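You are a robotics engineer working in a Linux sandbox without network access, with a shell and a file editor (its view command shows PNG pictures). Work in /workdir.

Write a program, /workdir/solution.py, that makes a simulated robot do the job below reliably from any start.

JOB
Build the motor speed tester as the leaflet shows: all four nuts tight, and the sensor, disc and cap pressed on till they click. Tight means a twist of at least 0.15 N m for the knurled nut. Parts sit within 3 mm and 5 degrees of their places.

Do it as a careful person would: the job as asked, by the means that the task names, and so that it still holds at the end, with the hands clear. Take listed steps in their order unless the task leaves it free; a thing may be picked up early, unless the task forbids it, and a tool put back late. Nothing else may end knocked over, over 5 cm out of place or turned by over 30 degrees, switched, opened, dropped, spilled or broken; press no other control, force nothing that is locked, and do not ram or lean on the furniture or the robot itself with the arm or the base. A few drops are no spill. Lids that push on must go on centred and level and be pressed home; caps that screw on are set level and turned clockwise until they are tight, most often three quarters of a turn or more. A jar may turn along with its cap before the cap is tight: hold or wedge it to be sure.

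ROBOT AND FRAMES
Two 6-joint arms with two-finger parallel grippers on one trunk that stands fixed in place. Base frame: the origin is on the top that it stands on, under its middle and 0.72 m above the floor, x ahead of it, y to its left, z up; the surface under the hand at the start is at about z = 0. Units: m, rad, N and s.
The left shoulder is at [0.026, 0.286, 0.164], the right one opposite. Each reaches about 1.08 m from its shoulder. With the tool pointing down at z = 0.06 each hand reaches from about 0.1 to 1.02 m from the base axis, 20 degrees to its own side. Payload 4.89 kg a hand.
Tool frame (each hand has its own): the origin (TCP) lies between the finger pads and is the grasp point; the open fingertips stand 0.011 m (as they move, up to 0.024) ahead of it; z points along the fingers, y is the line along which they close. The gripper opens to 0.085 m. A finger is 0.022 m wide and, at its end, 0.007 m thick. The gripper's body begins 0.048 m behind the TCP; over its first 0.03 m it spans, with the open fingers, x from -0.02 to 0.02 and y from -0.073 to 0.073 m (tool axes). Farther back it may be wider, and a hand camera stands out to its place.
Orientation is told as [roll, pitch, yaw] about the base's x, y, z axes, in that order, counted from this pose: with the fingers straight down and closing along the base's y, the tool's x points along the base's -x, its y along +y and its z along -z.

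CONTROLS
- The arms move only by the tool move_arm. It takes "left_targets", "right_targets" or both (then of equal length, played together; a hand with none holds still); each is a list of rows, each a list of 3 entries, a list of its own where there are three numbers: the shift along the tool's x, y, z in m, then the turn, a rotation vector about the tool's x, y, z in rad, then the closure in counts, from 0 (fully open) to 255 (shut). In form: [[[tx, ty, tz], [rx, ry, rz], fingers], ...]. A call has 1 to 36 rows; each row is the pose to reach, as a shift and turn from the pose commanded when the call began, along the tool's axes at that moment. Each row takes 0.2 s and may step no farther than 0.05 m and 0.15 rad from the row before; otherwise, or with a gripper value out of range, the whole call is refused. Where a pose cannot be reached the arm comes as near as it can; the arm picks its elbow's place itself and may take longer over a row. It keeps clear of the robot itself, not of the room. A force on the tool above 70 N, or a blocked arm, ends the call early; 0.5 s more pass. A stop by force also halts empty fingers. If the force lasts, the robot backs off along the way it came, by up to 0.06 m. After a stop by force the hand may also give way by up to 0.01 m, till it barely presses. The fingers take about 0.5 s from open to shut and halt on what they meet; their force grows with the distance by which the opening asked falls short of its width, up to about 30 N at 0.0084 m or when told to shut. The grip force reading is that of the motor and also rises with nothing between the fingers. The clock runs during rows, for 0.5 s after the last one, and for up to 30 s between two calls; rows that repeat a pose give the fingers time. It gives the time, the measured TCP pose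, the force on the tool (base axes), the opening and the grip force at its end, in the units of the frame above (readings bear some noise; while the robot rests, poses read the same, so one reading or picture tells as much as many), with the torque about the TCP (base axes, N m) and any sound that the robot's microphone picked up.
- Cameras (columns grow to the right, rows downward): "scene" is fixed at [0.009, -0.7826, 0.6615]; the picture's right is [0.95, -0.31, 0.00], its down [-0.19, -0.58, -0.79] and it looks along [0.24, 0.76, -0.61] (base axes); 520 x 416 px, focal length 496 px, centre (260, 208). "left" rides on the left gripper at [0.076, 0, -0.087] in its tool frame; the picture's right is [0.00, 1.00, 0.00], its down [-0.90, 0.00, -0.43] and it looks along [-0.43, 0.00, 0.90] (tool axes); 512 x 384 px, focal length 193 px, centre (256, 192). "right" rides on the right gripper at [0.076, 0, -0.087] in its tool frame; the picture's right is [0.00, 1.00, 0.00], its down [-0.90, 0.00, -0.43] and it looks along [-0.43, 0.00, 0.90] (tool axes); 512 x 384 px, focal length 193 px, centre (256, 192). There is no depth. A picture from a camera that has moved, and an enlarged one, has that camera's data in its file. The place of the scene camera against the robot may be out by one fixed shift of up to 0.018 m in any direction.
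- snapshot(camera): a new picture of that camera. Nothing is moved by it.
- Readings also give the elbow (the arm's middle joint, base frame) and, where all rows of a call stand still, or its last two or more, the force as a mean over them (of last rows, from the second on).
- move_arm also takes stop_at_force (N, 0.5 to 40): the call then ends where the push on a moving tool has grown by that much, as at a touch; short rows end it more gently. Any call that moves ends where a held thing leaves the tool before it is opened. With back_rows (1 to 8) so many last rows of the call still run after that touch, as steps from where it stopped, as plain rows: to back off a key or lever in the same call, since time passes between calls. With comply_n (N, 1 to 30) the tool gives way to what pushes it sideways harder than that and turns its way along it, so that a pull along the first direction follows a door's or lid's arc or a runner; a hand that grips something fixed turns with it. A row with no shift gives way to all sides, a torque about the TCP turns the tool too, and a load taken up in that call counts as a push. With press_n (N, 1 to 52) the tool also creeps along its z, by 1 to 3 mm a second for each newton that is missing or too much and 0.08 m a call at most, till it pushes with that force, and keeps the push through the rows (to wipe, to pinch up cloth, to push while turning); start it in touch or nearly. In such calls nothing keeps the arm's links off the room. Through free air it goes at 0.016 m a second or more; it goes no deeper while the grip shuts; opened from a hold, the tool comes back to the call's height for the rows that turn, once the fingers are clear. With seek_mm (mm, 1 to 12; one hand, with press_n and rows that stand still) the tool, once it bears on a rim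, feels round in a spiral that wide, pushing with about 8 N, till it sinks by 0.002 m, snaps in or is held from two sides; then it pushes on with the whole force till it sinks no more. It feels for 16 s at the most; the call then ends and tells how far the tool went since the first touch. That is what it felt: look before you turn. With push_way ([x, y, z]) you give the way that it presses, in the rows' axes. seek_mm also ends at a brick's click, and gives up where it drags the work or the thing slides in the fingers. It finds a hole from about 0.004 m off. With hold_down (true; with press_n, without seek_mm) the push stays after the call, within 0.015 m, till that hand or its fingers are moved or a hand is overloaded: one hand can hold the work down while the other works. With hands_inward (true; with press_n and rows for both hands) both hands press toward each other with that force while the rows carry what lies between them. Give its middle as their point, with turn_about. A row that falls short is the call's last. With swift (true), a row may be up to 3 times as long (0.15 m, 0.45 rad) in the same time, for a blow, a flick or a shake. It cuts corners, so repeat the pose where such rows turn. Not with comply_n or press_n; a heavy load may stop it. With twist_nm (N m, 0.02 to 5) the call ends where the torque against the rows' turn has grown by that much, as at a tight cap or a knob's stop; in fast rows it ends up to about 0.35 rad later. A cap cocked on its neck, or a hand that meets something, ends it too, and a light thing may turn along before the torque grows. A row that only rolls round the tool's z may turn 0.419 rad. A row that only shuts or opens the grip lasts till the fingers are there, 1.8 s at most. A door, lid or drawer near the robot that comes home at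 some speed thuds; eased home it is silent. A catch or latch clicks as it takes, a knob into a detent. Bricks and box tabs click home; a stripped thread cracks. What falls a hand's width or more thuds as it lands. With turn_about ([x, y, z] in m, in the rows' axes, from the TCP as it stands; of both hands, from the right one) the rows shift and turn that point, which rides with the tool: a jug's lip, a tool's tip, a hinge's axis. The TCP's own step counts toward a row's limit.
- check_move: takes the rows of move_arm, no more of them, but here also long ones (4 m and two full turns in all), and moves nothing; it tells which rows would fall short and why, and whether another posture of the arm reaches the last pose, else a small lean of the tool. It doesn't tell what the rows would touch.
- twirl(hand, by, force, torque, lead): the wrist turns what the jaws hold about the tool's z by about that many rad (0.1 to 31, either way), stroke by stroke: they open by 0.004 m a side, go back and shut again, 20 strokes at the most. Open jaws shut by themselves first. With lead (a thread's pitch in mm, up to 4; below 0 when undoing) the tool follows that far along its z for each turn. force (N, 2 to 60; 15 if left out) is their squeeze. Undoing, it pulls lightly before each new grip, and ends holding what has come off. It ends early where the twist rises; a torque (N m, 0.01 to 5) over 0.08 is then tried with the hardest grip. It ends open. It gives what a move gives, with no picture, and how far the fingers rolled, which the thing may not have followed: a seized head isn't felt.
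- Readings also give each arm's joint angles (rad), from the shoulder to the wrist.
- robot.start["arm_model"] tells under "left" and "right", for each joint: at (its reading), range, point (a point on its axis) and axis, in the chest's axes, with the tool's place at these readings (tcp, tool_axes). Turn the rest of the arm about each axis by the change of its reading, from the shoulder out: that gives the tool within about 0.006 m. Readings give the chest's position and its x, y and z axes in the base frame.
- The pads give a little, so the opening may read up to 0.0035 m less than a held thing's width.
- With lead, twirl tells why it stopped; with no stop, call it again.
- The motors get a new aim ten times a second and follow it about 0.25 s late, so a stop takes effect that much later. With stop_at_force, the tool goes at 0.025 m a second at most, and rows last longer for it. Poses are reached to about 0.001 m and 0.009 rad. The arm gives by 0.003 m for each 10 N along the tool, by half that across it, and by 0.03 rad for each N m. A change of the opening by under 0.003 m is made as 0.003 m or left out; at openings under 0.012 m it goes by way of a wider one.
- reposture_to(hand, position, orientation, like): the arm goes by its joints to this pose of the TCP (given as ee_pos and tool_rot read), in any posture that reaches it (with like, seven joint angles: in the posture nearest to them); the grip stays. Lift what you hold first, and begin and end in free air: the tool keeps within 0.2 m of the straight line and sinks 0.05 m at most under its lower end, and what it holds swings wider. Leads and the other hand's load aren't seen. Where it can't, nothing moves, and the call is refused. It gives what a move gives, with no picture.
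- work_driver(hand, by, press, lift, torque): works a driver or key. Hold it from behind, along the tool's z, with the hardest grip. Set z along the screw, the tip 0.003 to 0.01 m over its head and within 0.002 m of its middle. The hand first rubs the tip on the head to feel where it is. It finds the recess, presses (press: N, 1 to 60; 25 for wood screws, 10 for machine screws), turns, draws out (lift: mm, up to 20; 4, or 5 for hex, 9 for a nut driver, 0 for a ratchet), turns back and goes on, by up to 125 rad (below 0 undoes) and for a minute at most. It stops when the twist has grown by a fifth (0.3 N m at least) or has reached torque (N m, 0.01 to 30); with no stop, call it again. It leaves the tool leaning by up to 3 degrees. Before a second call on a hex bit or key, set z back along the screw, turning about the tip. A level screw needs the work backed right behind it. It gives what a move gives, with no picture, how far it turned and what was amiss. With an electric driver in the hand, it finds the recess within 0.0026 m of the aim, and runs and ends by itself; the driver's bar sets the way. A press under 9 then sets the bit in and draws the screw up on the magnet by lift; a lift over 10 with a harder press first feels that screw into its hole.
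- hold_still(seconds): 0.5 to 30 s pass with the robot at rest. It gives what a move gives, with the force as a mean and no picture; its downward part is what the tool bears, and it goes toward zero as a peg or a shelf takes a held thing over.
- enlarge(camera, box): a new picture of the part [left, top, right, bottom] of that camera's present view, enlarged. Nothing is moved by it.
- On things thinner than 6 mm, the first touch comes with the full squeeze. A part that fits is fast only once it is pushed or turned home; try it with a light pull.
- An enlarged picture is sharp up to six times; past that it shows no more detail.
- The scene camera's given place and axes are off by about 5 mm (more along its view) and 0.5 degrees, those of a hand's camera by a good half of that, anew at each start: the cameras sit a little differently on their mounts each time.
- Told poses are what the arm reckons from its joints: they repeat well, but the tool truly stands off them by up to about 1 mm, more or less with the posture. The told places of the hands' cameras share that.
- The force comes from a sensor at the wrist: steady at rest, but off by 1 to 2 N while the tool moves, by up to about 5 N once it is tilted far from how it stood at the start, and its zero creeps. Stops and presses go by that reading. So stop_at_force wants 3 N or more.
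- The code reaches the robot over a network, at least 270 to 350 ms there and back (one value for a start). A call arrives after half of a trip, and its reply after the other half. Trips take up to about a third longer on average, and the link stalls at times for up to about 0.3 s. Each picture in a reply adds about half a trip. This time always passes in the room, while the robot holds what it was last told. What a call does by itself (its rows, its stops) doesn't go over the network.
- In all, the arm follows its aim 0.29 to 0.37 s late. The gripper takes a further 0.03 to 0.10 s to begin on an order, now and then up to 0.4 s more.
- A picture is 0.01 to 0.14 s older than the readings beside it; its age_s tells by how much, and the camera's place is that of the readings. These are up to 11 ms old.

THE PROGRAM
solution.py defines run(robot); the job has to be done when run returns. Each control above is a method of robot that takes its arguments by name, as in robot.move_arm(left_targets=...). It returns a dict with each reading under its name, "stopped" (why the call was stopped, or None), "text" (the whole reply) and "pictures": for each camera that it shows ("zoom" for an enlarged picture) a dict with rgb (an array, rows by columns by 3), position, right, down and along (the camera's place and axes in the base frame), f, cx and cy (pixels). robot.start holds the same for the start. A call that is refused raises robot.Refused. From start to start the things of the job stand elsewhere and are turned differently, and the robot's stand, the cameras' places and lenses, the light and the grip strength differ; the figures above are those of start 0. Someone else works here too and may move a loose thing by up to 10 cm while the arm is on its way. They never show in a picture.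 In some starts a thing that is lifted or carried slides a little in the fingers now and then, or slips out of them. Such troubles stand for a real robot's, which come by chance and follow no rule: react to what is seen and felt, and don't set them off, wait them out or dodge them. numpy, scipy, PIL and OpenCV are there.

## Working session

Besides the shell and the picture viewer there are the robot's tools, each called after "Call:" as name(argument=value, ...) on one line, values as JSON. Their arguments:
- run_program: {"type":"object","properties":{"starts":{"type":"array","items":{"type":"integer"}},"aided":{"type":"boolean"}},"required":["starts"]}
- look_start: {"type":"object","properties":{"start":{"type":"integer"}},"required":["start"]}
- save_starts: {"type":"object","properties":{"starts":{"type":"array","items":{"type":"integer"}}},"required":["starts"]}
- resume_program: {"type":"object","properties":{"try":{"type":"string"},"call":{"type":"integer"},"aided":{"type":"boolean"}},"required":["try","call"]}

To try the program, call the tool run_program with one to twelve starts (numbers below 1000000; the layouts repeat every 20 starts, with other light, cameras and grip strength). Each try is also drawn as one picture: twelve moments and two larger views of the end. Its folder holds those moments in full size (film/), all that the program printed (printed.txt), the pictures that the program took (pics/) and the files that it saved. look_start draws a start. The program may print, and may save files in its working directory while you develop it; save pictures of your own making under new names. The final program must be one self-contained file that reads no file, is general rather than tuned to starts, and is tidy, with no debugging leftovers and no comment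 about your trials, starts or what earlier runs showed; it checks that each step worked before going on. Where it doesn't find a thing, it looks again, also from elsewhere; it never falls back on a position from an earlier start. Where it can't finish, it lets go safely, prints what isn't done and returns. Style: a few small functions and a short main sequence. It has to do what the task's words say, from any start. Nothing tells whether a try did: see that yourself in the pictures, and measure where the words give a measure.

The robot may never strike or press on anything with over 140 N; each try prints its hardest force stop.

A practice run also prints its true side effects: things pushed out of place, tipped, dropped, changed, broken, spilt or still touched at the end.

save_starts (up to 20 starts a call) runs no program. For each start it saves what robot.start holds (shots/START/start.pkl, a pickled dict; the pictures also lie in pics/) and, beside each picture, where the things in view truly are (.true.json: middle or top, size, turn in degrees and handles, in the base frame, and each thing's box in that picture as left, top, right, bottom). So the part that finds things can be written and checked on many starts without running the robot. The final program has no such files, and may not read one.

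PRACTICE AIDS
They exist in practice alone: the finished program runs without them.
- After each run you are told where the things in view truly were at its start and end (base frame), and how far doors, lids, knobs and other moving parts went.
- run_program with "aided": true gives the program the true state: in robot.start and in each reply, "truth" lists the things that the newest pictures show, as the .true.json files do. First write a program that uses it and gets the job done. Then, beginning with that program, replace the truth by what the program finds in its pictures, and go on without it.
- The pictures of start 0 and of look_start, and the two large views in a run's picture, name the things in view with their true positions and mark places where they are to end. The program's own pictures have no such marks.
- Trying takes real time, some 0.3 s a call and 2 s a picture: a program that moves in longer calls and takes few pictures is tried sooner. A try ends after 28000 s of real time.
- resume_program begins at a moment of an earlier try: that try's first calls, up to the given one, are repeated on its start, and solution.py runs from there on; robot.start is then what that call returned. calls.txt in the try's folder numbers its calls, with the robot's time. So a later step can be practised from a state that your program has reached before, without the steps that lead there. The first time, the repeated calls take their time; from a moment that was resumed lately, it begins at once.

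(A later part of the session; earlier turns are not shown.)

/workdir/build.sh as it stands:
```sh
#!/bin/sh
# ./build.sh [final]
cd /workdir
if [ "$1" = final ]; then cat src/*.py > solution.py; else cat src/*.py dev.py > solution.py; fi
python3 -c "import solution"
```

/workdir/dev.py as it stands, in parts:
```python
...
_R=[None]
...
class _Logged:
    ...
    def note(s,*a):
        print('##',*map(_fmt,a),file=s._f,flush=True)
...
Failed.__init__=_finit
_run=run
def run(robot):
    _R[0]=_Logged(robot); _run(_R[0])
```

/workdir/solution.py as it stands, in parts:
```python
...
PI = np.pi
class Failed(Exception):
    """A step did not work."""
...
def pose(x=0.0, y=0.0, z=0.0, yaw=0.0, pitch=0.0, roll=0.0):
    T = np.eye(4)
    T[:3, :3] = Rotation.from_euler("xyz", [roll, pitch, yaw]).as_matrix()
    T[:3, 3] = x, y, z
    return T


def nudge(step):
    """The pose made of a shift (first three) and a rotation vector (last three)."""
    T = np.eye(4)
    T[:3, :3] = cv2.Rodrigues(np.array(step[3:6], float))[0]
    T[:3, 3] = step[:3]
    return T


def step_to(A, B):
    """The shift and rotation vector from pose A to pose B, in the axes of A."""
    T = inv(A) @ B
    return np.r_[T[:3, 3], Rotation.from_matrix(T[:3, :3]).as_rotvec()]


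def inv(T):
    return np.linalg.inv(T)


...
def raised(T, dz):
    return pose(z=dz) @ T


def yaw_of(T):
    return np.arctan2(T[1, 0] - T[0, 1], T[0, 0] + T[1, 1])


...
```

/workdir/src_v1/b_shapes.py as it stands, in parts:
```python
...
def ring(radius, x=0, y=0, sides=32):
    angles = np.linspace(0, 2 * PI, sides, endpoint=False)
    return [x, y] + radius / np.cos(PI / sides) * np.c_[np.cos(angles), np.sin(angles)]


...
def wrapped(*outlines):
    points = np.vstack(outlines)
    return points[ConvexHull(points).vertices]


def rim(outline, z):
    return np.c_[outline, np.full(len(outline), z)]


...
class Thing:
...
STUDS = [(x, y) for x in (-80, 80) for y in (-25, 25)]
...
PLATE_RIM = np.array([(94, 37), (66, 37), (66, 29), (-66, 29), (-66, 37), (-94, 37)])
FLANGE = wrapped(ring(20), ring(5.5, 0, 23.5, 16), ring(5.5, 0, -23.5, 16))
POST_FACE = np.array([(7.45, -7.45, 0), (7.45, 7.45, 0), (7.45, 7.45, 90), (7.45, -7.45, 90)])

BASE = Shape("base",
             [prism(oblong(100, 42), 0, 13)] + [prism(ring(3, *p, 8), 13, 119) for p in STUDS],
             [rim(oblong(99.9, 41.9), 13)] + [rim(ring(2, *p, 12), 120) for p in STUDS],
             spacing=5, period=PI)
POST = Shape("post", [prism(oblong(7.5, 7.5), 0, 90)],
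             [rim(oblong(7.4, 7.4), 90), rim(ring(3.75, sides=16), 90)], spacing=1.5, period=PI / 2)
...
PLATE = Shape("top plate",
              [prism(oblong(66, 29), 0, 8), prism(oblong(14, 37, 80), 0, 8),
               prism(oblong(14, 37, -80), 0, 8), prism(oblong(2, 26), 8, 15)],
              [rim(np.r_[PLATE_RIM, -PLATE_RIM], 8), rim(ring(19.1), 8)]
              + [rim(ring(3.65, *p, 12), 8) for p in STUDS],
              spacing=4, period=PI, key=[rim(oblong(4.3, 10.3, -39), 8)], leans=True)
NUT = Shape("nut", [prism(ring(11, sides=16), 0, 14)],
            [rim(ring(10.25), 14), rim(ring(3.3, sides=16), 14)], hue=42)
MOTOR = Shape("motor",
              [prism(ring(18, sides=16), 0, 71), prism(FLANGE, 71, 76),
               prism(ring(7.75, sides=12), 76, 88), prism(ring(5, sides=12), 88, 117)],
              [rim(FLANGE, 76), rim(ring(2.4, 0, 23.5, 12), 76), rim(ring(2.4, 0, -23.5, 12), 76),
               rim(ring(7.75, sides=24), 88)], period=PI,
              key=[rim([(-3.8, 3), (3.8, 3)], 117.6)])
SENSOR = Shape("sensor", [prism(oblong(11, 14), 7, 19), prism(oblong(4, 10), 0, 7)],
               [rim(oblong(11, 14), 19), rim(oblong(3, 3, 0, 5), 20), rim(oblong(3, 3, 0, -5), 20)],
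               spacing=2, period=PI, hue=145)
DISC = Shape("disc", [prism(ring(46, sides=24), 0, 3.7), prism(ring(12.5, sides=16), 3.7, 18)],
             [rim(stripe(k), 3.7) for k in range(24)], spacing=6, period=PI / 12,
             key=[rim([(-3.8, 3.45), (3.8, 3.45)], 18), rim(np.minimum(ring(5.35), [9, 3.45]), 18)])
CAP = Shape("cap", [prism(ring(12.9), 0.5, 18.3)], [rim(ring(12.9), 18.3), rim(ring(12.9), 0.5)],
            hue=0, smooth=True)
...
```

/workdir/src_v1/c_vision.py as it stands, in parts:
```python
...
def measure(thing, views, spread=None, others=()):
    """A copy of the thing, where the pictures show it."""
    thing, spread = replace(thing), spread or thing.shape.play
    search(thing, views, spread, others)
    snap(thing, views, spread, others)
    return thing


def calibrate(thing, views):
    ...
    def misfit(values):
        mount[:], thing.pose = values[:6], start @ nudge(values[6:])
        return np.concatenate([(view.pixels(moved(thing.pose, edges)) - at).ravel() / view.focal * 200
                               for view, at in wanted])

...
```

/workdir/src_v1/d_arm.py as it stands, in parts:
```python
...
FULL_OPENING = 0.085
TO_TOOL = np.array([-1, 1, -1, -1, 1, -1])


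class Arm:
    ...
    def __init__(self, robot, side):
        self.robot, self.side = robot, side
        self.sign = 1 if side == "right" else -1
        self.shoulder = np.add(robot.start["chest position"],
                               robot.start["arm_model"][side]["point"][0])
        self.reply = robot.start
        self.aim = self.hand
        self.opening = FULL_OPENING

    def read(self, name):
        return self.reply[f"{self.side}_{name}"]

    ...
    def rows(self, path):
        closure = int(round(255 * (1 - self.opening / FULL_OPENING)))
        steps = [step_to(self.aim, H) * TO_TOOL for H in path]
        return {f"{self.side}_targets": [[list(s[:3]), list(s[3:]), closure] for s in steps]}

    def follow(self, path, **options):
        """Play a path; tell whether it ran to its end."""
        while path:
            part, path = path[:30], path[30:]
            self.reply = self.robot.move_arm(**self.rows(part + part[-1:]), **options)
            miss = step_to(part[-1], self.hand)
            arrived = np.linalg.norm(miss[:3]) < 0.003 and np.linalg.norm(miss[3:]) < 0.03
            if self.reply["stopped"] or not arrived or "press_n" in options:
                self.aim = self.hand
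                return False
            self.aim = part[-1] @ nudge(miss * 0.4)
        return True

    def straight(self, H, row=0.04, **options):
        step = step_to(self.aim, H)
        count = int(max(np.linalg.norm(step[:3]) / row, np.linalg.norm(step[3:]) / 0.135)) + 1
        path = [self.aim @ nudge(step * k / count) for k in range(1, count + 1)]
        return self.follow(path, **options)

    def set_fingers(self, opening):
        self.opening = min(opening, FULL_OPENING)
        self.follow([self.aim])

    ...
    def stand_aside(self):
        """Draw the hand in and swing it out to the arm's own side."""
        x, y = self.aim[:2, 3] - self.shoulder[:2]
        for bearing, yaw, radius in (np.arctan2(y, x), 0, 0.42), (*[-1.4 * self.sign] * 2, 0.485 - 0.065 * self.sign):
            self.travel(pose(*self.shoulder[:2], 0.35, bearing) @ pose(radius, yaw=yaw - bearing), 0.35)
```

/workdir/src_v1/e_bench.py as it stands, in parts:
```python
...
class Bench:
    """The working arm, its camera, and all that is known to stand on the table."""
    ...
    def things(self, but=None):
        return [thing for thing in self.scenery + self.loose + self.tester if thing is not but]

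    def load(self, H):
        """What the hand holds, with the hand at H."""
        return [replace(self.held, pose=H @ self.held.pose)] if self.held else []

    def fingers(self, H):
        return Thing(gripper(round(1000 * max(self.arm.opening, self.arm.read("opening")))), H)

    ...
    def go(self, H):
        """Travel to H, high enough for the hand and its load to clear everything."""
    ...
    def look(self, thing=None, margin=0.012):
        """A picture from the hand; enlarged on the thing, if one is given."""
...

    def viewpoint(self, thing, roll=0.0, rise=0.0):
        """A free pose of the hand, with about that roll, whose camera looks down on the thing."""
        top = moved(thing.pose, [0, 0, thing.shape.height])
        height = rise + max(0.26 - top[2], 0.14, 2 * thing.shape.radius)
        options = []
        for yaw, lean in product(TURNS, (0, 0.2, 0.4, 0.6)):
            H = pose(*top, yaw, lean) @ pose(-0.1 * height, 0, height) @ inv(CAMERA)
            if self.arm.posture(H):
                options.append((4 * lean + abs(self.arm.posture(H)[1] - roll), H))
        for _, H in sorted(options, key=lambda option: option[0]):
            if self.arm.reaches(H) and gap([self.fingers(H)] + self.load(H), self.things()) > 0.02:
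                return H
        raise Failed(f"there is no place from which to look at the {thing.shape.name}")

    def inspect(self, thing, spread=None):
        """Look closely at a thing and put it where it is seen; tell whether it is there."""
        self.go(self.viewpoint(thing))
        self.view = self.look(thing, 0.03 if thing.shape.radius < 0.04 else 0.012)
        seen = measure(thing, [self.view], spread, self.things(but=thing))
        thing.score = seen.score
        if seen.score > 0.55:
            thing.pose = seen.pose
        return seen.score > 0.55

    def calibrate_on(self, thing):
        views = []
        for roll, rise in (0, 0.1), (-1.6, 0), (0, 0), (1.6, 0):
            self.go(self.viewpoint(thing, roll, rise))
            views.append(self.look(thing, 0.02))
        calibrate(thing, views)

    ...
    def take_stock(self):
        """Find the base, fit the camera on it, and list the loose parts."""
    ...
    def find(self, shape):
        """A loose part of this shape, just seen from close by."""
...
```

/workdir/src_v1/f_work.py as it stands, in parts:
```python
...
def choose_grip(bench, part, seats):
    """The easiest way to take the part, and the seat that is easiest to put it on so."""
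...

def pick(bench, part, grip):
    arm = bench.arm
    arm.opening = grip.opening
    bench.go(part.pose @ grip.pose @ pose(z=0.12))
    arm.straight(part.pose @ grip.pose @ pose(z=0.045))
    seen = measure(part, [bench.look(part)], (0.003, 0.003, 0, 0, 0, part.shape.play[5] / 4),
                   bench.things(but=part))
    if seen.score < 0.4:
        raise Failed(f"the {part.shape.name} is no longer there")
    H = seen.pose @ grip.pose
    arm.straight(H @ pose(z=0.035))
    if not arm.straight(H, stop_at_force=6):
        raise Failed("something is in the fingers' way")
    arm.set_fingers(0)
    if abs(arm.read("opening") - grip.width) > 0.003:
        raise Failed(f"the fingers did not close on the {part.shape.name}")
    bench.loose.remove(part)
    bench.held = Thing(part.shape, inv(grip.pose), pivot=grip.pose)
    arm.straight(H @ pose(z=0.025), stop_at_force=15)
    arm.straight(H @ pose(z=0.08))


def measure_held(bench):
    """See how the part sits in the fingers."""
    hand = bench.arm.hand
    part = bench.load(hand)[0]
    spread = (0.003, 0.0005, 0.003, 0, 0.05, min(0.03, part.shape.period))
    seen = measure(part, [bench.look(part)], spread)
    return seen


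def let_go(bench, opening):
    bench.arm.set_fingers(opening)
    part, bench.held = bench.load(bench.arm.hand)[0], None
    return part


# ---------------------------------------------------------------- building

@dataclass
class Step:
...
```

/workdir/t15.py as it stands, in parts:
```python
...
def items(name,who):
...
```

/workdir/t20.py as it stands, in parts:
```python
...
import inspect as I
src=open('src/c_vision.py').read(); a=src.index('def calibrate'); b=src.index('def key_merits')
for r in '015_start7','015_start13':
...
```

```bash
cd /workdir && python3 - <<'E'
import re
def sub(f,a,b,n=1):
    s=open(f).read(); assert a in s,(f,a); open(f,'w').write(s.replace(a,b) if n==0 else s.replace(a,b,n))
f='src/b_shapes.py'
sub(f,'''POST_FACE = np.array([(7.45, -7.45, 0), (7.45, 7.45, 0), (7.45, 7.45, 90), (7.45, -7.45, 90)])
''','')
sub(f,'FLANGE = wrapped(ring(20), ring(5.5, 0, 23.5, 16), ring(5.5, 0, -23.5, 16))','FLANGE = wrapped(ring(19.9), ring(5.3, 0, 23.5, 16), ring(5.3, 0, -23.5, 16))')
sub(f,'rim(ring(19.1), 8)]','rim(ring(19), 8)]')
sub(f,'rim(ring(3.65, *p, 12), 8)','rim(ring(3.55, *p, 12), 8)')
sub(f,'rim(ring(7.75, sides=24), 88)]','rim(ring(7.85, sides=24), 88)]')
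f='src/c_vision.py'
sub(f,'/ view.focal * 200','/ view.focal * 100')
f='src/d_arm.py'
sub(f,'''TO_TOOL = np.array([-1, 1, -1, -1, 1, -1])
''','''TO_TOOL = np.array([-1, 1, -1, -1, 1, -1])
JITTER = np.diag([0.0003] * 3 + [0.003] * 3) ** 2
''')
sub(f,'''        self.reply = robot.start
        self.aim = self.hand
        self.opening = FULL_OPENING
''','''        self.reply, self.sounds, self.opening = robot.start, [], FULL_OPENING
        self.aim, self.doubt = self.hand, JITTER
''')
s=open(f).read(); a=s.index('    def follow('); b=s.index('    def straight(')
s=s[:a]+'''    def hear(self, reply, wanted=None):
        """Take in a reply, and reckon from it the pose that the arm now aims at."""
        self.reply = reply
        self.sounds += re.findall("heard: (.*)", reply["text"])
        if wanted is None or np.any(abs(step_to(wanted, self.hand)) > [0.003] * 3 + [0.03] * 3):
            self.aim, self.doubt = self.hand, JITTER
            return False
        back = inv(wanted) @ self.aim
        carry = np.kron(np.eye(2), back[:3, :3])
        carry[:3, 3:] = np.cross(back[:3, 3], back[:3, :3], axis=0)
        doubt = carry @ self.doubt @ carry.T + 0.01 * JITTER
        gain = doubt @ inv(doubt + JITTER)
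        self.aim, self.doubt = wanted @ nudge(gain @ step_to(wanted, self.hand)), doubt - gain @ doubt
        return True

    def follow(self, path, **options):
        """Play a path; tell whether it ran to its end."""
        while path:
            part, path = path[:30], path[30:]
            reply = self.robot.move_arm(**self.rows(part + part[-1:]), **options)
            if not self.hear(reply, None if reply["stopped"] else part[-1]):
                return False
        return True

    def press(self, force, **options):
        """Push along the fingers with this force."""
        self.hear(self.robot.move_arm(**self.rows([self.aim] * 4), press_n=force, **options))

'''+s[b:]
open(f,'w').write(s)
f='src/e_bench.py'
sub(f,'def viewpoint(self, thing, roll=0.0, rise=0.0):','def viewpoint(self, thing, roll=0.0, rise=0.0, aside=0.0):')
sub(f,'pose(-0.1 * height, 0, height)','pose(-0.1 * height, aside, height)')
sub(f,'''        for roll, rise in (0, 0.1), (-1.6, 0), (0, 0), (1.6, 0):
            self.go(self.viewpoint(thing, roll, rise))''','''        for stance in (0, 0.1, 0), (-1.6, 0, 0), (0, 0, 0.07), (0, 0, -0.07), (1.6, 0, 0):
            self.go(self.viewpoint(thing, *stance))''')
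sub(f,'seen.score > 0.55','seen.score > 0.4',0)
f='src/f_work.py'
s=open(f).read(); a=s.index('def pick(')
s=s[:a]+'''def pick(bench, part, grip):
    arm = bench.arm
    arm.opening = grip.opening
    bench.go(part.pose @ grip.pose @ pose(z=0.12))
    arm.straight(part.pose @ grip.pose @ pose(z=0.045))
    seen = measure(part, [bench.look(part)], (0.003, 0.003, 0, 0, 0, part.shape.play[5] / 4),
                   bench.things(but=part))
    if seen.score < 0.4:
        raise Failed(f"the {part.shape.name} is no longer there")
    H = seen.pose @ grip.pose
    arm.straight(H @ pose(z=0.035))
    if not arm.straight(H, stop_at_force=6):
        raise Failed("something is in the fingers' way")
    arm.set_fingers(0)
    if abs(arm.read("opening") - grip.width) > 0.003:
        raise Failed(f"the fingers did not close on the {part.shape.name}")
    bench.loose.remove(part)
    bench.held = Thing(part.shape, inv(grip.pose), pivot=grip.pose)
    bench.held.pose[2, 3] = (inv(arm.hand) @ seen.pose)[2, 3]
    measure_held(bench)
    arm.straight(H @ pose(z=0.025), stop_at_force=15)
    arm.straight(H @ pose(z=0.08))


def measure_held(bench):
    """See how the part sits in the fingers."""
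    hand = bench.arm.hand
    part = bench.load(hand)[0]
    views = [bench.look(part)]
    turn = min(0.02, part.shape.period)
    measure(part, views, (0.004, 0.001, 0.006, 0, 0.05, turn))
    seen = measure(part, views, (0.003, 0.001, 0, 0, 0, turn))
    if seen.score < 0.4:
        raise Failed(f"the {part.shape.name} is not in the fingers")
    bench.held.pose = inv(hand) @ seen.pose


def let_go(bench, opening):
    bench.arm.set_fingers(opening)
    part, bench.held = bench.load(bench.arm.hand)[0], None
    return part


# ---------------------------------------------------------------- building

@dataclass
class Step:
    """A part, the part that takes it, its seat there, and how deep it goes in."""
    shape: Shape
    host: Shape
    seat: np.ndarray
    depth: float
    ways_round: int


STEPS = ([Step(POST, BASE, pose(x / 1000, y / 1000, 0.014), 0.106, 4) for x, y in STUDS]
         + [Step(PLATE, BASE, pose(z=0.104), 0.016, 2)]
         + [Step(NUT, BASE, pose(x / 1000, y / 1000, 0.112), 0.008, 24) for x, y in STUDS]
         + [Step(MOTOR, PLATE, pose(z=-0.063), 0.078, 1),
            Step(SENSOR, PLATE, pose(-0.039, 0, 0.001), 0.007, 2),
            Step(DISC, MOTOR, pose(z=0.088), 0.030, 1),
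            Step(CAP, DISC, pose(z=0.018), 0.012, 24)])


def follow_tester(bench):
    """Move the whole tester to where its top part is seen."""
    deck = [thing for thing in bench.tester if thing.shape in (BASE, PLATE)][-1]
    bench.view = bench.look(deck)
    seen = measure(deck, [bench.view], (0.004, 0.004, 0.002, 0, 0, 0.03),
                   bench.things(but=deck) + bench.load(bench.arm.hand))
    if seen.score < 0.4:
        raise Failed("the tester is not where it was")
    shift = seen.pose @ inv(deck.pose)
    for thing in bench.tester:
        thing.pose = shift @ thing.pose


def lower(bench, H, short=0.0):
    """Lower the hand to H, feeling for the hole wherever its load catches."""
    arm = bench.arm
    for _ in range(4):
        arm.straight(raised(arm.aim, H[2, 3] - arm.aim[2, 3] - 0.004), stop_at_force=8)
        bench.robot.note("LEFT", bench.held.shape.name, (1000 * step_to(H, arm.hand)).round(1))
        if arm.hand[2, 3] - H[2, 3] < short + 0.0025:
            return
        arm.press(15, seek_mm=3)
        bench.robot.note("SOUGHT", bench.held.shape.name, (1000 * step_to(H, arm.hand)).round(1))
    raise Failed(f"the {bench.held.shape.name} does not go in")


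def tighten(bench, H):
    arm = bench.arm
    for _ in range(5):
        arm.hear(bench.robot.twirl(hand=arm.side, by=31, torque=0.25, lead=1.0))
        bench.robot.note("TWIRLED", (1000 * step_to(H, arm.hand)).round(1))
        if arm.reply["stopped"]:
            break
        arm.straight(pose(*H[:2, 3], arm.aim[2, 3], yaw_of(arm.aim)))


def fit(bench, step):
    arm = bench.arm
    host = next(thing for thing in bench.tester if thing.shape is step.host)
    seats = [step.seat @ pose(yaw=2 * PI * k / step.ways_round) for k in range(step.ways_round)]
    part = bench.find(step.shape)
    grip, k = choose_grip(bench, part, [host.pose @ seat for seat in seats])
    if grip is None:
        raise Failed(f"the {part.shape.name} can't be taken")
    pick(bench, part, grip)
    bench.go(raised(host.pose @ seats[k] @ grip.pose, step.depth + 0.03))
    measure_held(bench)
    follow_tester(bench)
    H = host.pose @ seats[k] @ inv(bench.held.pose)
    arm.straight(raised(H, step.depth + 0.005))
    arm.sounds.clear()
    lower(bench, H, {NUT: 0.006, SENSOR: 0.002, DISC: 0.002, CAP: 0.002}.get(step.shape, 0))
    if step.shape in (SENSOR, DISC, CAP):
        arm.press(35)
        bench.robot.note("PRESSED", step.shape.name, (1000 * step_to(H, arm.hand)).round(1), arm.sounds)
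    if step.shape is NUT:
        tighten(bench, H)
    let_go(bench, grip.width + 0.008)
    part = Thing(step.shape, host.pose @ seats[k])
    arm.straight(raised(arm.aim, 0.05))
    bench.go(bench.viewpoint(part))
    follow_tester(bench)
    part.pose = host.pose @ seats[k]
    bench.inspect(part, (0.003, 0.003, 0, 0, 0, min(0.1, part.shape.period)))
    bench.tester.append(part)


def prepare(robot):
    bench = Bench(robot)
    bench.idle.stand_aside()
    bench.take_stock()
    return bench


def run(robot):
    bench = prepare(robot)
    for step in STEPS[len(bench.tester) - 1:]:
        try:
            fit(bench, step)
        except Failed as trouble:
            print(step.shape.name, trouble)
            break
'''
open(f,'w').write(s)
s=open('dev.py').read()
s=s.replace("_run=run\n",'''class _P(_pk.Pickler):
    def persistent_id(s,o):
        if isinstance(o,Shape) and o.name!='hand': return ('shape',o.name)
        if isinstance(o,_Logged): return ('robot',)
        if isinstance(o,(Bench,Arm,Thing,View)) and False: return None
        if isinstance(o,type) and o.__module__==__name__: return ('cls',o.__name__)
        if isinstance(o,Survey): return ('none',)
class _U(_pk.Unpickler):
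    def persistent_load(s,p):
        if p[0]=='shape': return next(v for v in globals().values() if isinstance(v,Shape) and v.name==p[1])
        if p[0]=='cls': return globals()[p[1]]
        return _R[0] if p[0]=='robot' else None
def _state(bench):
    import copy
    b=copy.copy(bench); b.views=b.view=None; b.arm=copy.copy(b.arm); b.idle=copy.copy(b.idle); b.arm.reply=b.idle.reply=None
    b.lens=copy.copy(b.lens); b.lens.colour=b.lens.tone=None; b.lens.clear=np.uint8(b.lens.clear)
    import io,zlib
    h=io.BytesIO(); _P(h).dump(b); open(f'state_{_R[0]._n}.z','wb').write(zlib.compress(h.getvalue()))
_fit=fit
def fit(bench,step):
    _R[0].note('STEP',len(bench.tester),step.shape.name,'after call',_R[0]._n,'t',bench.arm.reply['time']); _state(bench); return _fit(bench,step)
_RESUME=None
_prep=prepare
def prepare(robot):
    if _RESUME is None: return _prep(robot)
    import io,zlib,base64
    b=_U(io.BytesIO(zlib.decompress(base64.b64decode(_RESUME[1])))).load(); robot._n=_RESUME[0]
    b.arm.reply=b.idle.reply=robot.start; robot.last={k:v for k,v in robot.start.items() if k.startswith(('left_','right_'))}
    return b
_run=run
''')
open('dev.py','w').write(s)
open('build.sh','w').write('''#!/bin/sh
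# ./build.sh [final | RUN CALL (embed that state for resume_program)]
cd /workdir
if [ "$1" = final ]; then cat src/*.py > solution.py; else cat src/*.py dev.py > solution.py; fi
if [ -n "$2" ]; then echo "_RESUME=($2,'$(base64 -w0 runs/$1/state_$2.z)')" >> solution.py; fi
python3 -c "import solution"
''')
E
./build.sh
```

```text
(no output)
```

Call:
run_program(starts=[7,13,31])

```text
start 7: the program ran to its end; ended at 233 s after 130 calls; force stops 0; side effects: ts plate is still touched; picture: runs/017_start7/film.png
truly, at the start (base frame, m): steel base middle [0.362, -0.123, 0.06], turned -92.0 degrees; square post middle [0.336, 0.13, 0.053], turned -125.0 degrees; square post middle [0.373, 0.105, 0.053], turned -125.0 degrees; square post middle [0.311, 0.093, 0.053], turned -125.0 degrees; square post middle [0.348, 0.068, 0.053], turned -125.0 degrees; top plate middle [0.249, -0.072, 0.008], turned 89.0 degrees; test motor middle [0.594, -0.378, 0.059], turned -80.0 degrees; speed sensor middle [0.475, -0.204, 0.01], turned -121.0 degrees; striped disc middle [0.348, -0.334, 0.009], turned -97.0 degrees; shaft cap middle [0.203, -0.237, 0.01], turned 92.0 degrees; knurled nut middle [0.21, 0.067, 0.007], turned 176.0 degrees; knurled nut middle [0.473, 0.026, 0.007], turned 37.0 degrees; knurled nut middle [0.514, 0.17, 0.007], turned -8.0 degrees; knurled nut middle [0.207, 0.143, 0.007], turned -110.0 degrees; fuse middle [0.491, -0.508, 0.016], turned -90.0 degrees; speed tester leaflet middle [0.619, -0.096, 0.133], turned -89.0 degrees
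truly, at the end (base frame, m): steel base middle [0.362, -0.122, 0.06], turned -92.0 degrees; square post middle [0.34, -0.042, 0.059], turned -92.0 degrees; square post middle [0.39, -0.043, 0.059], turned -92.0 degrees; square post middle [0.335, -0.202, 0.059], turned 178.0 degrees; square post middle [0.385, -0.203, 0.059], turned 178.0 degrees; top plate middle [0.362, -0.122, 0.158], turned 88.0 degrees; test motor middle [0.594, -0.378, 0.059], turned -80.0 degrees; speed sensor middle [0.475, -0.204, 0.01], turned -121.0 degrees; striped disc middle [0.348, -0.334, 0.009], turned -97.0 degrees; shaft cap middle [0.203, -0.237, 0.01], turned 92.0 degrees; knurled nut middle [0.21, 0.067, 0.007], turned 176.0 degrees; knurled nut middle [0.473, 0.026, 0.007], turned 37.0 degrees; knurled nut middle [0.514, 0.17, 0.007], turned -8.0 degrees; knurled nut middle [0.207, 0.143, 0.007], turned -110.0 degrees; plate rest middle [0.47, -0.1, 0.006], turned -90.0 degrees; speed tester leaflet middle [0.619, -0.096, 0.133], turned -89.0 degrees
top plate the tester is not where it was

start 13: the program ran to its end; ended at 261 s after 132 calls; force stops 0; side effects: ts plate is still touched; picture: runs/017_start13/film.png
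truly, at the start (base frame, m): steel base middle [0.328, -0.113, 0.06], turned -108.0 degrees; square post middle [0.428, 0.092, 0.053], turned -82.0 degrees; square post middle [0.471, 0.099, 0.053], turned -82.0 degrees; square post middle [0.434, 0.049, 0.053], turned -82.0 degrees; square post middle [0.478, 0.055, 0.053], turned -82.0 degrees; top plate middle [0.458, -0.113, 0.02], turned -94.0 degrees; test motor middle [0.478, -0.255, 0.059], turned -2.0 degrees; speed sensor middle [0.538, -0.374, 0.01], turned -138.0 degrees; striped disc middle [0.337, -0.336, 0.009], turned 129.0 degrees; shaft cap middle [0.457, -0.394, 0.01], turned -158.0 degrees; knurled nut middle [0.398, 0.177, 0.007], turned 7.0 degrees; knurled nut middle [0.301, 0.062, 0.007], turned -118.0 degrees; knurled nut middle [0.291, 0.115, 0.007], turned 25.0 degrees; knurled nut middle [0.34, 0.176, 0.007], turned 11.0 degrees; speed tester leaflet middle [0.626, -0.1, 0.133], turned -90.0 degrees; fuse middle [0.491, -0.508, 0.016], turned -90.0 degrees
truly, at the end (base frame, m): steel base middle [0.328, -0.113, 0.06], turned -108.0 degrees; square post middle [0.28, -0.182, 0.059], turned -107.0 degrees; square post middle [0.329, -0.029, 0.059], turned -108.0 degrees; square post middle [0.328, -0.197, 0.059], turned -108.0 degrees; square post middle [0.376, -0.044, 0.059], turned 163.0 degrees; top plate middle [0.328, -0.114, 0.158], turned -108.0 degrees; test motor middle [0.478, -0.255, 0.059], turned -2.0 degrees; speed sensor middle [0.538, -0.374, 0.01], turned -138.0 degrees; striped disc middle [0.337, -0.336, 0.009], turned 129.0 degrees; shaft cap middle [0.457, -0.394, 0.01], turned -158.0 degrees; knurled nut middle [0.398, 0.177, 0.007], turned 7.0 degrees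; knurled nut middle [0.301, 0.062, 0.007], turned -118.0 degrees; knurled nut middle [0.291, 0.115, 0.007], turned 25.0 degrees; knurled nut middle [0.34, 0.176, 0.007], turned 11.0 degrees; plate rest middle [0.458, -0.113, 0.006], turned -94.0 degrees; peg board middle [0.452, 0.074, 0.013], turned -82.0 degrees
top plate the tester is not where it was

start 31: the program ran to its end; ended at 245 s after 127 calls; force stops 0; side effects: ts plate is still touched; picture: runs/017_start31/film.png
truly, at the start (base frame, m): steel base middle [0.19, -0.117, 0.06], turned -2.0 degrees; square post middle [0.413, 0.107, 0.053], turned -90.0 degrees; square post middle [0.457, 0.107, 0.053], turned -90.0 degrees; square post middle [0.413, 0.063, 0.053], turned -90.0 degrees; square post middle [0.457, 0.063, 0.053], turned -90.0 degrees; top plate middle [0.411, -0.072, 0.015], turned 81.0 degrees; test motor middle [0.477, -0.27, 0.059], turned 11.0 degrees; speed sensor middle [0.367, -0.288, 0.01], turned 68.0 degrees; striped disc middle [0.266, -0.271, 0.009], turned -10.0 degrees; shaft cap middle [0.564, -0.368, 0.01], turned -116.0 degrees; knurled nut middle [0.175, 0.206, 0.007], turned -109.0 degrees; knurled nut middle [0.292, -0.014, 0.007], turned -35.0 degrees; knurled nut middle [0.312, 0.177, 0.007], turned -31.0 degrees; knurled nut middle [0.225, 0.014, 0.007], turned 149.0 degrees; fuse middle [0.491, -0.508, 0.016], turned -90.0 degrees; relay middle [0.419, -0.462, 0.013], turned -90.0 degrees
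truly, at the end (base frame, m): steel base middle [0.19, -0.117, 0.06], turned -2.0 degrees; square post middle [0.269, -0.144, 0.059], turned -2.0 degrees; square post middle [0.109, -0.139, 0.059], turned -92.0 degrees; square post middle [0.271, -0.094, 0.059], turned -2.0 degrees; square post middle [0.111, -0.088, 0.059], turned -91.0 degrees; top plate middle [0.189, -0.116, 0.154], turned -2.0 degrees; test motor middle [0.477, -0.27, 0.059], turned 11.0 degrees; speed sensor middle [0.367, -0.288, 0.01], turned 68.0 degrees; striped disc middle [0.266, -0.271, 0.009], turned -10.0 degrees; shaft cap middle [0.564, -0.368, 0.01], turned -116.0 degrees; knurled nut middle [0.175, 0.206, 0.007], turned -109.0 degrees; knurled nut middle [0.292, -0.014, 0.007], turned -35.0 degrees; knurled nut middle [0.312, 0.177, 0.007], turned -31.0 degrees; knurled nut middle [0.225, 0.014, 0.007], turned 149.0 degrees; plate rest middle [0.446, -0.059, 0.006], turned -71.0 degrees; peg board middle [0.435, 0.085, 0.013], turned -90.0 degrees
top plate the top plate is not in the fingers
```

```bash
cd /workdir; for r in 7 31; do grep '^##' runs/017_start$r/log.txt | cut -c4-150 | grep -v calibrate; done; grep '^## \(LEFT\|SOU\|CAL\)' runs/017_start13/log.txt
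```

```text
M inspect [16] <base [361.1, -122.0, 2.0] yaw88.3 tilt0.0 s0.89> d [-1.0, 0.9, 2.0] [0.0, 0.0, -0.7]
CAL <base [361.3, -122.6, 0.0] yaw88.2 tilt0.0 s0.89> [-0.3, -1.7, 1.6, -2.7, -2.6, 1.2]
STEP 1 post after call 26 t 48.5
M inspect [28] <post [347.1, 67.8, 8.0] yaw55.6 tilt0.0 s1.00> d [-0.4, -0.8, 0.0] [0.0, 0.0, -1.7]
M pick [31] <post [346.6, 67.4, 8.0] yaw55.6 tilt0.0 s1.00> d [-0.6, 0.1, 0.0] [0.0, 0.0, 0.0]
M measure_held [35] <post [349.7, 70.1, 5.4] yaw55.7 tilt1.1 s0.98> d [2.2, -0.9, -2.7] [0.0, -1.0, 0.1]
M measure_held [35] <post [347.6, 66.7, 8.0] yaw55.9 tilt0.1 s0.89> d [-0.1, -1.1, 0.0] [0.0, 0.0, 0.3]
M measure_held [39] <post [387.6, -204.3, 146.3] yaw-1.6 tilt0.4 s0.96> d [3.6, 0.5, -3.1] [0.0, -0.2, -0.1]
M measure_held [39] <post [384.5, -204.4, 149.4] yaw-1.8 tilt0.3 s0.85> d [0.7, 0.3, 0.0] [-0.0, -0.0, -0.3]
M follow_tester [40] <base [361.3, -122.7, -0.4] yaw88.2 tilt0.0 s0.96> d [-0.1, -0.0, -0.4] [0.0, 0.0, -0.0]
LEFT post [-0.3, 0.3, 0.6, 2.0, -2.0, 1.8]
M follow_tester [46] <base [361.3, -122.6, -0.4] yaw88.2 tilt0.0 s0.97> d [0.2, -0.0, -0.1] [0.0, 0.0, 0.0]
M inspect [48] <post [384.5, -203.1, 13.6] yaw-1.7 tilt0.0 s0.94> d [0.7, 0.3, 0.0] [0.0, 0.0, 0.1]
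STEP 2 post after call 48 t 91.5
M inspect [50] <post [310.8, 92.7, 8.0] yaw55.7 tilt0.0 s1.00> d [0.9, -0.8, 0.0] [0.0, 0.0, -1.5]
M pick [53] <post [310.6, 92.3, 8.0] yaw55.7 tilt0.0 s1.00> d [-0.5, -0.1, 0.0] [0.0, 0.0, -0.1]
M measure_held [57] <post [313.3, 94.7, 5.8] yaw55.8 tilt0.9 s0.98> d [2.1, -1.0, -2.2] [0.0, -0.9, 0.0]
M measure_held [57] <post [311.6, 91.8, 8.0] yaw55.8 tilt0.1 s0.93> d [0.1, -1.1, 0.0] [-0.0, -0.0, 0.0]
M measure_held [61] <post [342.0, -202.4, 145.0] yaw-2.1 tilt2.9 s0.98> d [4.3, 1.0, -4.0] [-0.0, -3.0, -0.3]
M measure_held [61] <post [333.8, -202.3, 148.9] yaw-2.0 tilt0.1 s0.84> d [0.9, 0.7, 0.0] [0.0, 0.0, -0.1]
M follow_tester [62] <base [361.5, -122.5, -0.2] yaw88.2 tilt0.0 s1.00> d [0.0, -0.2, 0.2] [0.0, 0.0, -0.0]
LEFT post [0.4, 0.1, 0.4, 0.0, 2.0, -3.0]
M follow_tester [68] <base [361.4, -122.4, -0.2] yaw88.2 tilt0.0 s0.96> d [0.1, 0.1, 0.0] [0.0, 0.0, -0.0]
M inspect [70] <post [334.3, -202.0, 13.8] yaw-2.0 tilt0.0 s0.94> d [0.5, -0.4, 0.0] [0.0, 0.0, -0.2]
STEP 3 post after call 70 t 127.8
M inspect [72] <post [371.9, 103.9, 8.0] yaw55.5 tilt0.0 s1.00> d [-0.6, -2.2, 0.0] [0.0, 0.0, -1.8]
M pick [75] <post [371.9, 104.6, 8.0] yaw55.6 tilt0.0 s1.00> d [0.5, 0.4, 0.0] [0.0, 0.0, 0.1]
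M measure_held [79] <post [378.6, 100.1, 4.1] yaw55.7 tilt3.2 s0.98> d [2.8, 0.2, -4.1] [0.0, -2.9, 0.0]
M measure_held [79] <post [372.0, 104.8, 8.0] yaw56.0 tilt0.3 s0.73> d [-0.6, 0.3, 0.0] [0.0, -0.0, 0.3]
M measure_held [83] <post [391.7, -43.8, 145.4] yaw88.3 tilt0.5 s0.89> d [2.9, -1.0, -3.4] [-0.0, -0.3, -0.4]
M measure_held [83] <post [388.0, -43.9, 148.8] yaw88.2 tilt0.2 s0.85> d [-0.2, -1.2, 0.0] [0.0, 0.0, -0.4]
M follow_tester [84] <base [361.3, -122.9, -0.2] yaw88.2 tilt0.0 s0.89> d [-0.5, 0.1, 0.0] [0.0, 0.0, 0.1]
LEFT post [0.1, 0.2, 0.2, -2.0, -2.0, -2.0]
M follow_tester [90] <base [361.5, -122.9, 0.0] yaw88.2 tilt0.0 s0.86> d [-0.0, -0.2, 0.2] [0.0, 0.0, -0.1]
M inspect [92] <post [389.4, -43.7, 14.0] yaw88.1 tilt0.0 s0.98> d [0.1, -0.3, 0.0] [0.0, 0.0, -0.0]
STEP 4 post after call 92 t 165.9
M inspect [94] <post [336.0, 128.9, 8.0] yaw55.6 tilt0.0 s1.00> d [1.0, -2.4, 0.0] [0.0, 0.0, -1.7]
M pick [97] <post [335.5, 129.7, 8.0] yaw55.8 tilt0.0 s1.00> d [0.4, 0.8, 0.0] [0.0, 0.0, 0.2]
M measure_held [101] <post [339.6, 126.4, 4.1] yaw55.6 tilt1.2 s0.98> d [3.4, -0.1, -3.9] [0.0, -1.5, -0.1]
M measure_held [101] <post [334.8, 129.8, 8.0] yaw55.9 tilt0.3 s0.70> d [-0.1, -0.0, 0.0] [-0.0, -0.0, 0.2]
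M measure_held [105] <post [347.0, -42.3, 145.1] yaw87.9 tilt3.0 s1.00> d [3.1, -0.2, -3.9] [-0.0, -2.9, -0.4]
M measure_held [105] <post [339.2, -42.1, 148.8] yaw88.5 tilt0.3 s0.68> d [-0.2, -0.2, 0.0] [0.0, 0.0, 0.2]
M follow_tester [106] <base [361.3, -122.8, 0.0] yaw88.2 tilt0.0 s0.93> d [0.1, 0.2, 0.0] [0.0, 0.0, 0.1]
LEFT post [0.5, -0.0, 92.1, 5.0, 0.0, 4.1]
SOUGHT post [-1.1, 0.5, 12.0, -8.0, -11.0, 4.1]
LEFT post [-1.0, 0.3, -0.0, -7.0, -11.0, 4.1]
M follow_tester [114] <base [361.4, -123.0, 0.2] yaw88.2 tilt0.0 s0.97> d [-0.2, -0.1, 0.2] [0.0, 0.0, -0.1]
M inspect [116] <post [339.3, -42.9, 14.2] yaw87.8 tilt0.0 s0.98> d [-0.7, -0.3, 0.0] [0.0, 0.0, -0.4]
STEP 5 top plate after call 116 t 212.0
M inspect [118] <top plate [248.4, -72.5, -0.6] yaw89.4 tilt0.1 s1.00> d [0.5, -0.3, -0.6] [0.1, -0.0, 0.6]
KEY top plate [0.94, -0.0]
M pick [121] <top plate [248.6, -72.6, -0.6] yaw89.4 tilt0.1 s1.00> d [-0.1, -0.2, 0.0] [-0.0, -0.0, 0.0]
M measure_held [125] <top plate [248.4, -72.8, -0.6] yaw89.5 tilt0.2 s0.98> d [0.2, -0.3, -0.0] [0.0, 0.1, -0.0]
M measure_held [125] <top plate [248.4, -72.8, -0.6] yaw89.5 tilt0.3 s0.98> d [0.1, -0.3, -0.0] [-0.0, -0.0, -0.0]
M measure_held [129] <top plate [362.0, -122.4, 149.4] yaw88.0 tilt0.3 s0.94> d [0.4, -0.4, -0.0] [0.0, 0.2, 0.0]
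M measure_held [129] <top plate [362.0, -122.4, 149.5] yaw88.0 tilt0.2 s0.95> d [0.3, -0.4, -0.0] [0.0, -0.0, 0.0]
M follow_tester [130] <base [362.6, -122.1, -0.7] yaw89.8 tilt0.0 s0.00> d [1.0, -1.2, -1.0] [0.0, 0.0, 1.6]
FAILED the tester is not where it was
M inspect [16] <base [189.9, -116.8, 0.4] yaw177.8 tilt0.0 s0.86> d [-2.0, 0.8, 0.4] [0.0, 0.0, -0.1]
CAL <base [190.6, -115.6, 0.0] yaw178.2 tilt0.0 s0.86> [1.3, 2.7, 1.3, 5.0, -0.7, -4.7]
STEP 1 post after call 26 t 52.1
M inspect [28] <post [413.7, 64.0, 8.0] yaw0.1 tilt0.0 s1.00> d [1.7, 0.0, 0.0] [0.0, 0.0, 0.1]
M pick [31] <post [413.9, 64.1, 8.0] yaw0.1 tilt0.0 s1.00> d [0.2, 0.1, 0.0] [0.0, 0.0, -0.0]
M measure_held [35] <post [418.6, 64.7, 5.9] yaw0.1 tilt1.8 s1.00> d [1.3, 1.0, -2.2] [-0.0, -1.7, 0.2]
M measure_held [35] <post [414.1, 64.9, 8.0] yaw0.1 tilt0.1 s0.98> d [-0.4, 1.2, 0.0] [-0.0, 0.0, 0.2]
M measure_held [39] <post [272.2, -87.7, 148.2] yaw88.5 tilt2.7 s0.91> d [2.0, -1.7, -2.1] [0.0, -2.5, -0.1]
M measure_held [39] <post [272.1, -93.4, 150.2] yaw88.5 tilt0.2 s0.85> d [0.4, -1.8, 0.0] [0.0, 0.0, -0.2]
M follow_tester [40] <base [190.4, -115.5, -0.0] yaw178.2 tilt0.0 s0.92> d [0.2, -0.1, -0.0] [0.0, 0.0, -0.0]
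LEFT post [0.1, -0.5, -0.2, 2.0, -2.0, -1.7]
M follow_tester [46] <base [190.4, -116.2, 0.5] yaw178.7 tilt0.0 s0.79> d [-0.1, 0.7, 0.5] [0.0, 0.0, 0.6]
M inspect [48] <post [271.7, -93.2, 14.5] yaw88.0 tilt0.0 s0.98> d [-0.2, -0.8, 0.0] [0.0, 0.0, -0.7]
STEP 2 post after call 48 t 100.6
M inspect [50] <post [414.0, 108.1, 8.0] yaw0.2 tilt0.0 s1.00> d [2.0, 0.1, 0.0] [0.0, 0.0, 0.2]
M pick [53] <post [414.1, 107.9, 8.0] yaw0.1 tilt0.0 s1.00> d [0.0, -0.2, 0.0] [0.0, 0.0, -0.1]
M measure_held [57] <post [418.6, 109.1, 6.0] yaw0.2 tilt1.9 s1.00> d [1.1, 0.9, -2.0] [0.0, -1.8, 0.2]
M measure_held [57] <post [414.1, 109.2, 8.0] yaw0.3 tilt0.1 s0.98> d [-0.5, 1.0, 0.0] [-0.0, 0.0, 0.3]
M measure_held [61] <post [270.7, -138.8, 146.9] yaw88.6 tilt2.2 s0.91> d [1.4, -1.8, -2.9] [0.0, -2.3, -0.5]
M measure_held [61] <post [270.6, -144.8, 149.7] yaw88.4 tilt0.1 s0.80> d [-0.8, -1.8, 0.0] [0.0, -0.0, -0.7]
M follow_tester [62] <base [190.5, -115.8, -0.1] yaw178.2 tilt0.0 s0.90> d [-0.0, -0.4, -0.6] [0.0, 0.0, -0.6]
LEFT post [-0.3, -0.5, 1.4, 0.0, -0.0, 3.3]
M follow_tester [68] <base [190.3, -115.3, 0.0] yaw178.0 tilt0.0 s0.90> d [0.2, -0.5, 0.1] [0.0, 0.0, -0.2]
M inspect [70] <post [270.3, -142.9, 14.0] yaw88.7 tilt0.0 s1.00> d [0.3, -0.9, 0.0] [0.0, 0.0, 0.7]
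STEP 3 post after call 70 t 140.6
M inspect [72] <post [457.9, 64.1, 8.0] yaw0.2 tilt0.0 s1.00> d [1.9, 0.1, 0.0] [0.0, 0.0, 0.2]
M pick [75] <post [457.7, 64.1, 8.0] yaw0.0 tilt0.0 s1.00> d [-0.2, 0.0, 0.0] [0.0, 0.0, -0.1]
M measure_held [79] <post [458.6, 69.0, 6.1] yaw0.0 tilt2.2 s0.96> d [1.2, -0.9, -2.0] [0.0, -2.5, -0.0]
M measure_held [79] <post [458.7, 63.5, 8.0] yaw0.1 tilt0.4 s0.91> d [-0.3, -1.0, -0.0] [0.0, -0.0, 0.1]
M measure_held [83] <post [112.3, -86.5, 147.5] yaw-1.7 tilt0.3 s0.87> d [1.9, 0.2, -2.4] [0.0, 0.4, 0.2]
M measure_held [83] <post [112.3, -87.8, 149.9] yaw-3.2 tilt0.1 s0.85> d [-0.0, 0.2, 0.0] [-0.0, 0.0, -1.4]
M follow_tester [84] <base [190.7, -115.5, -0.0] yaw178.1 tilt0.0 s0.77> d [-0.4, 0.1, -0.0] [0.0, 0.0, 0.1]
LEFT post [0.5, -0.1, -0.2, 2.0, -2.0, -6.2]
M follow_tester [90] <base [190.7, -115.4, 0.2] yaw178.2 tilt0.0 s0.82> d [0.0, -0.1, 0.2] [0.0, 0.0, 0.1]
M inspect [92] <post [111.6, -87.2, 14.2] yaw-1.0 tilt0.0 s0.95> d [0.1, 0.7, 0.0] [0.0, 0.0, 0.9]
STEP 4 post after call 92 t 179.7
M inspect [94] <post [457.9, 108.1, 8.0] yaw0.1 tilt0.0 s1.00> d [1.9, 0.1, 0.0] [0.0, 0.0, 0.1]
M pick [97] <post [457.6, 108.1, 8.0] yaw0.1 tilt0.0 s1.00> d [-0.3, 0.0, 0.0] [0.0, 0.0, 0.0]
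M measure_held [101] <post [457.5, 112.6, 6.2] yaw-0.1 tilt2.1 s0.93> d [1.8, -0.9, -1.8] [0.0, -2.1, -0.6]
M measure_held [101] <post [457.7, 107.8, 8.0] yaw-0.4 tilt0.1 s0.93> d [0.3, -1.0, 0.0] [0.0, -0.0, -0.8]
M measure_held [105] <post [110.6, -132.9, 148.5] yaw-2.0 tilt1.4 s0.93> d [1.9, 0.3, -2.0] [0.0, -1.4, 0.5]
M measure_held [105] <post [110.6, -136.7, 150.5] yaw-2.2 tilt0.2 s0.89> d [0.3, 0.2, 0.0] [0.0, 0.0, 0.3]
M follow_tester [106] <base [190.4, -115.4, 0.1] yaw178.1 tilt0.0 s0.95> d [0.2, 0.1, -0.1] [0.0, 0.0, -0.0]
LEFT post [0.1, -0.0, -0.1, -5.0, -2.0, -4.6]
M follow_tester [112] <base [190.7, -115.6, 0.3] yaw178.1 tilt0.0 s0.80> d [-0.3, 0.2, 0.2] [0.0, 0.0, -0.0]
M inspect [114] <post [110.0, -137.9, 14.3] yaw-1.7 tilt0.0 s0.96> d [0.1, 0.1, 0.0] [0.0, 0.0, 0.2]
STEP 5 top plate after call 114 t 219.8
M inspect [116] <top plate [411.9, -70.1, 7.9] yaw81.4 tilt4.8 s1.00> d [-0.1, 0.1, -4.1] [-0.0, -4.8, -0.6]
KEY top plate [0.93, -0.0]
M pick [119] <top plate [411.8, -69.9, 7.9] yaw81.4 tilt4.8 s1.00> d [0.2, 0.2, 0.0] [-0.0, 0.0, 0.0]
M measure_held [123] <top plate [411.7, -69.7, 8.0] yaw81.4 tilt4.7 s0.99> d [0.3, -0.3, 0.1] [0.0, 0.3, 0.1]
M measure_held [123] <top plate [411.7, -69.8, 7.9] yaw81.4 tilt5.0 s0.97> d [0.1, -0.3, -0.0] [0.0, -0.0, 0.1]
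M measure_held [127] <top plate [190.2, -114.9, 145.8] yaw-1.9 tilt0.3 s0.91> d [-0.8, 1.8, -4.5] [0.0, 0.3, -0.1]
M measure_held [127] <top plate [191.1, -116.0, 150.3] yaw-1.9 tilt0.1 s0.37> d [0.1, 0.7, 0.0] [0.0, -0.0, -0.1]
FAILED the top plate is not in the fingers
## CAL <base [327.6, -114.5, 0.0] yaw72.3 tilt0.0 s0.97> [0.7, 1.1, 3.5, -1.8, 1.3, -1.3]
## LEFT post [0.5, 0.1, 0.4, 2.0, 2.0, 6.2]
## LEFT post [0.1, -0.0, 91.9, -2.0, -2.0, -0.7]
## SOUGHT post [0.3, 0.2, 11.5, 7.0, 7.0, -0.7]
## LEFT post [0.3, -0.1, -0.1, 7.0, 7.0, -0.7]
## LEFT post [0.2, 0.2, 92.3, 2.0, -2.0, -1.2]
## SOUGHT post [-0.4, 0.1, 12.3, -0.0, -0.0, -1.2]
## LEFT post [-0.1, 0.2, 0.1, 2.0, -0.0, -1.2]
## LEFT post [-0.0, 0.2, -0.1, -2.0, 4.0, -4.9]
```

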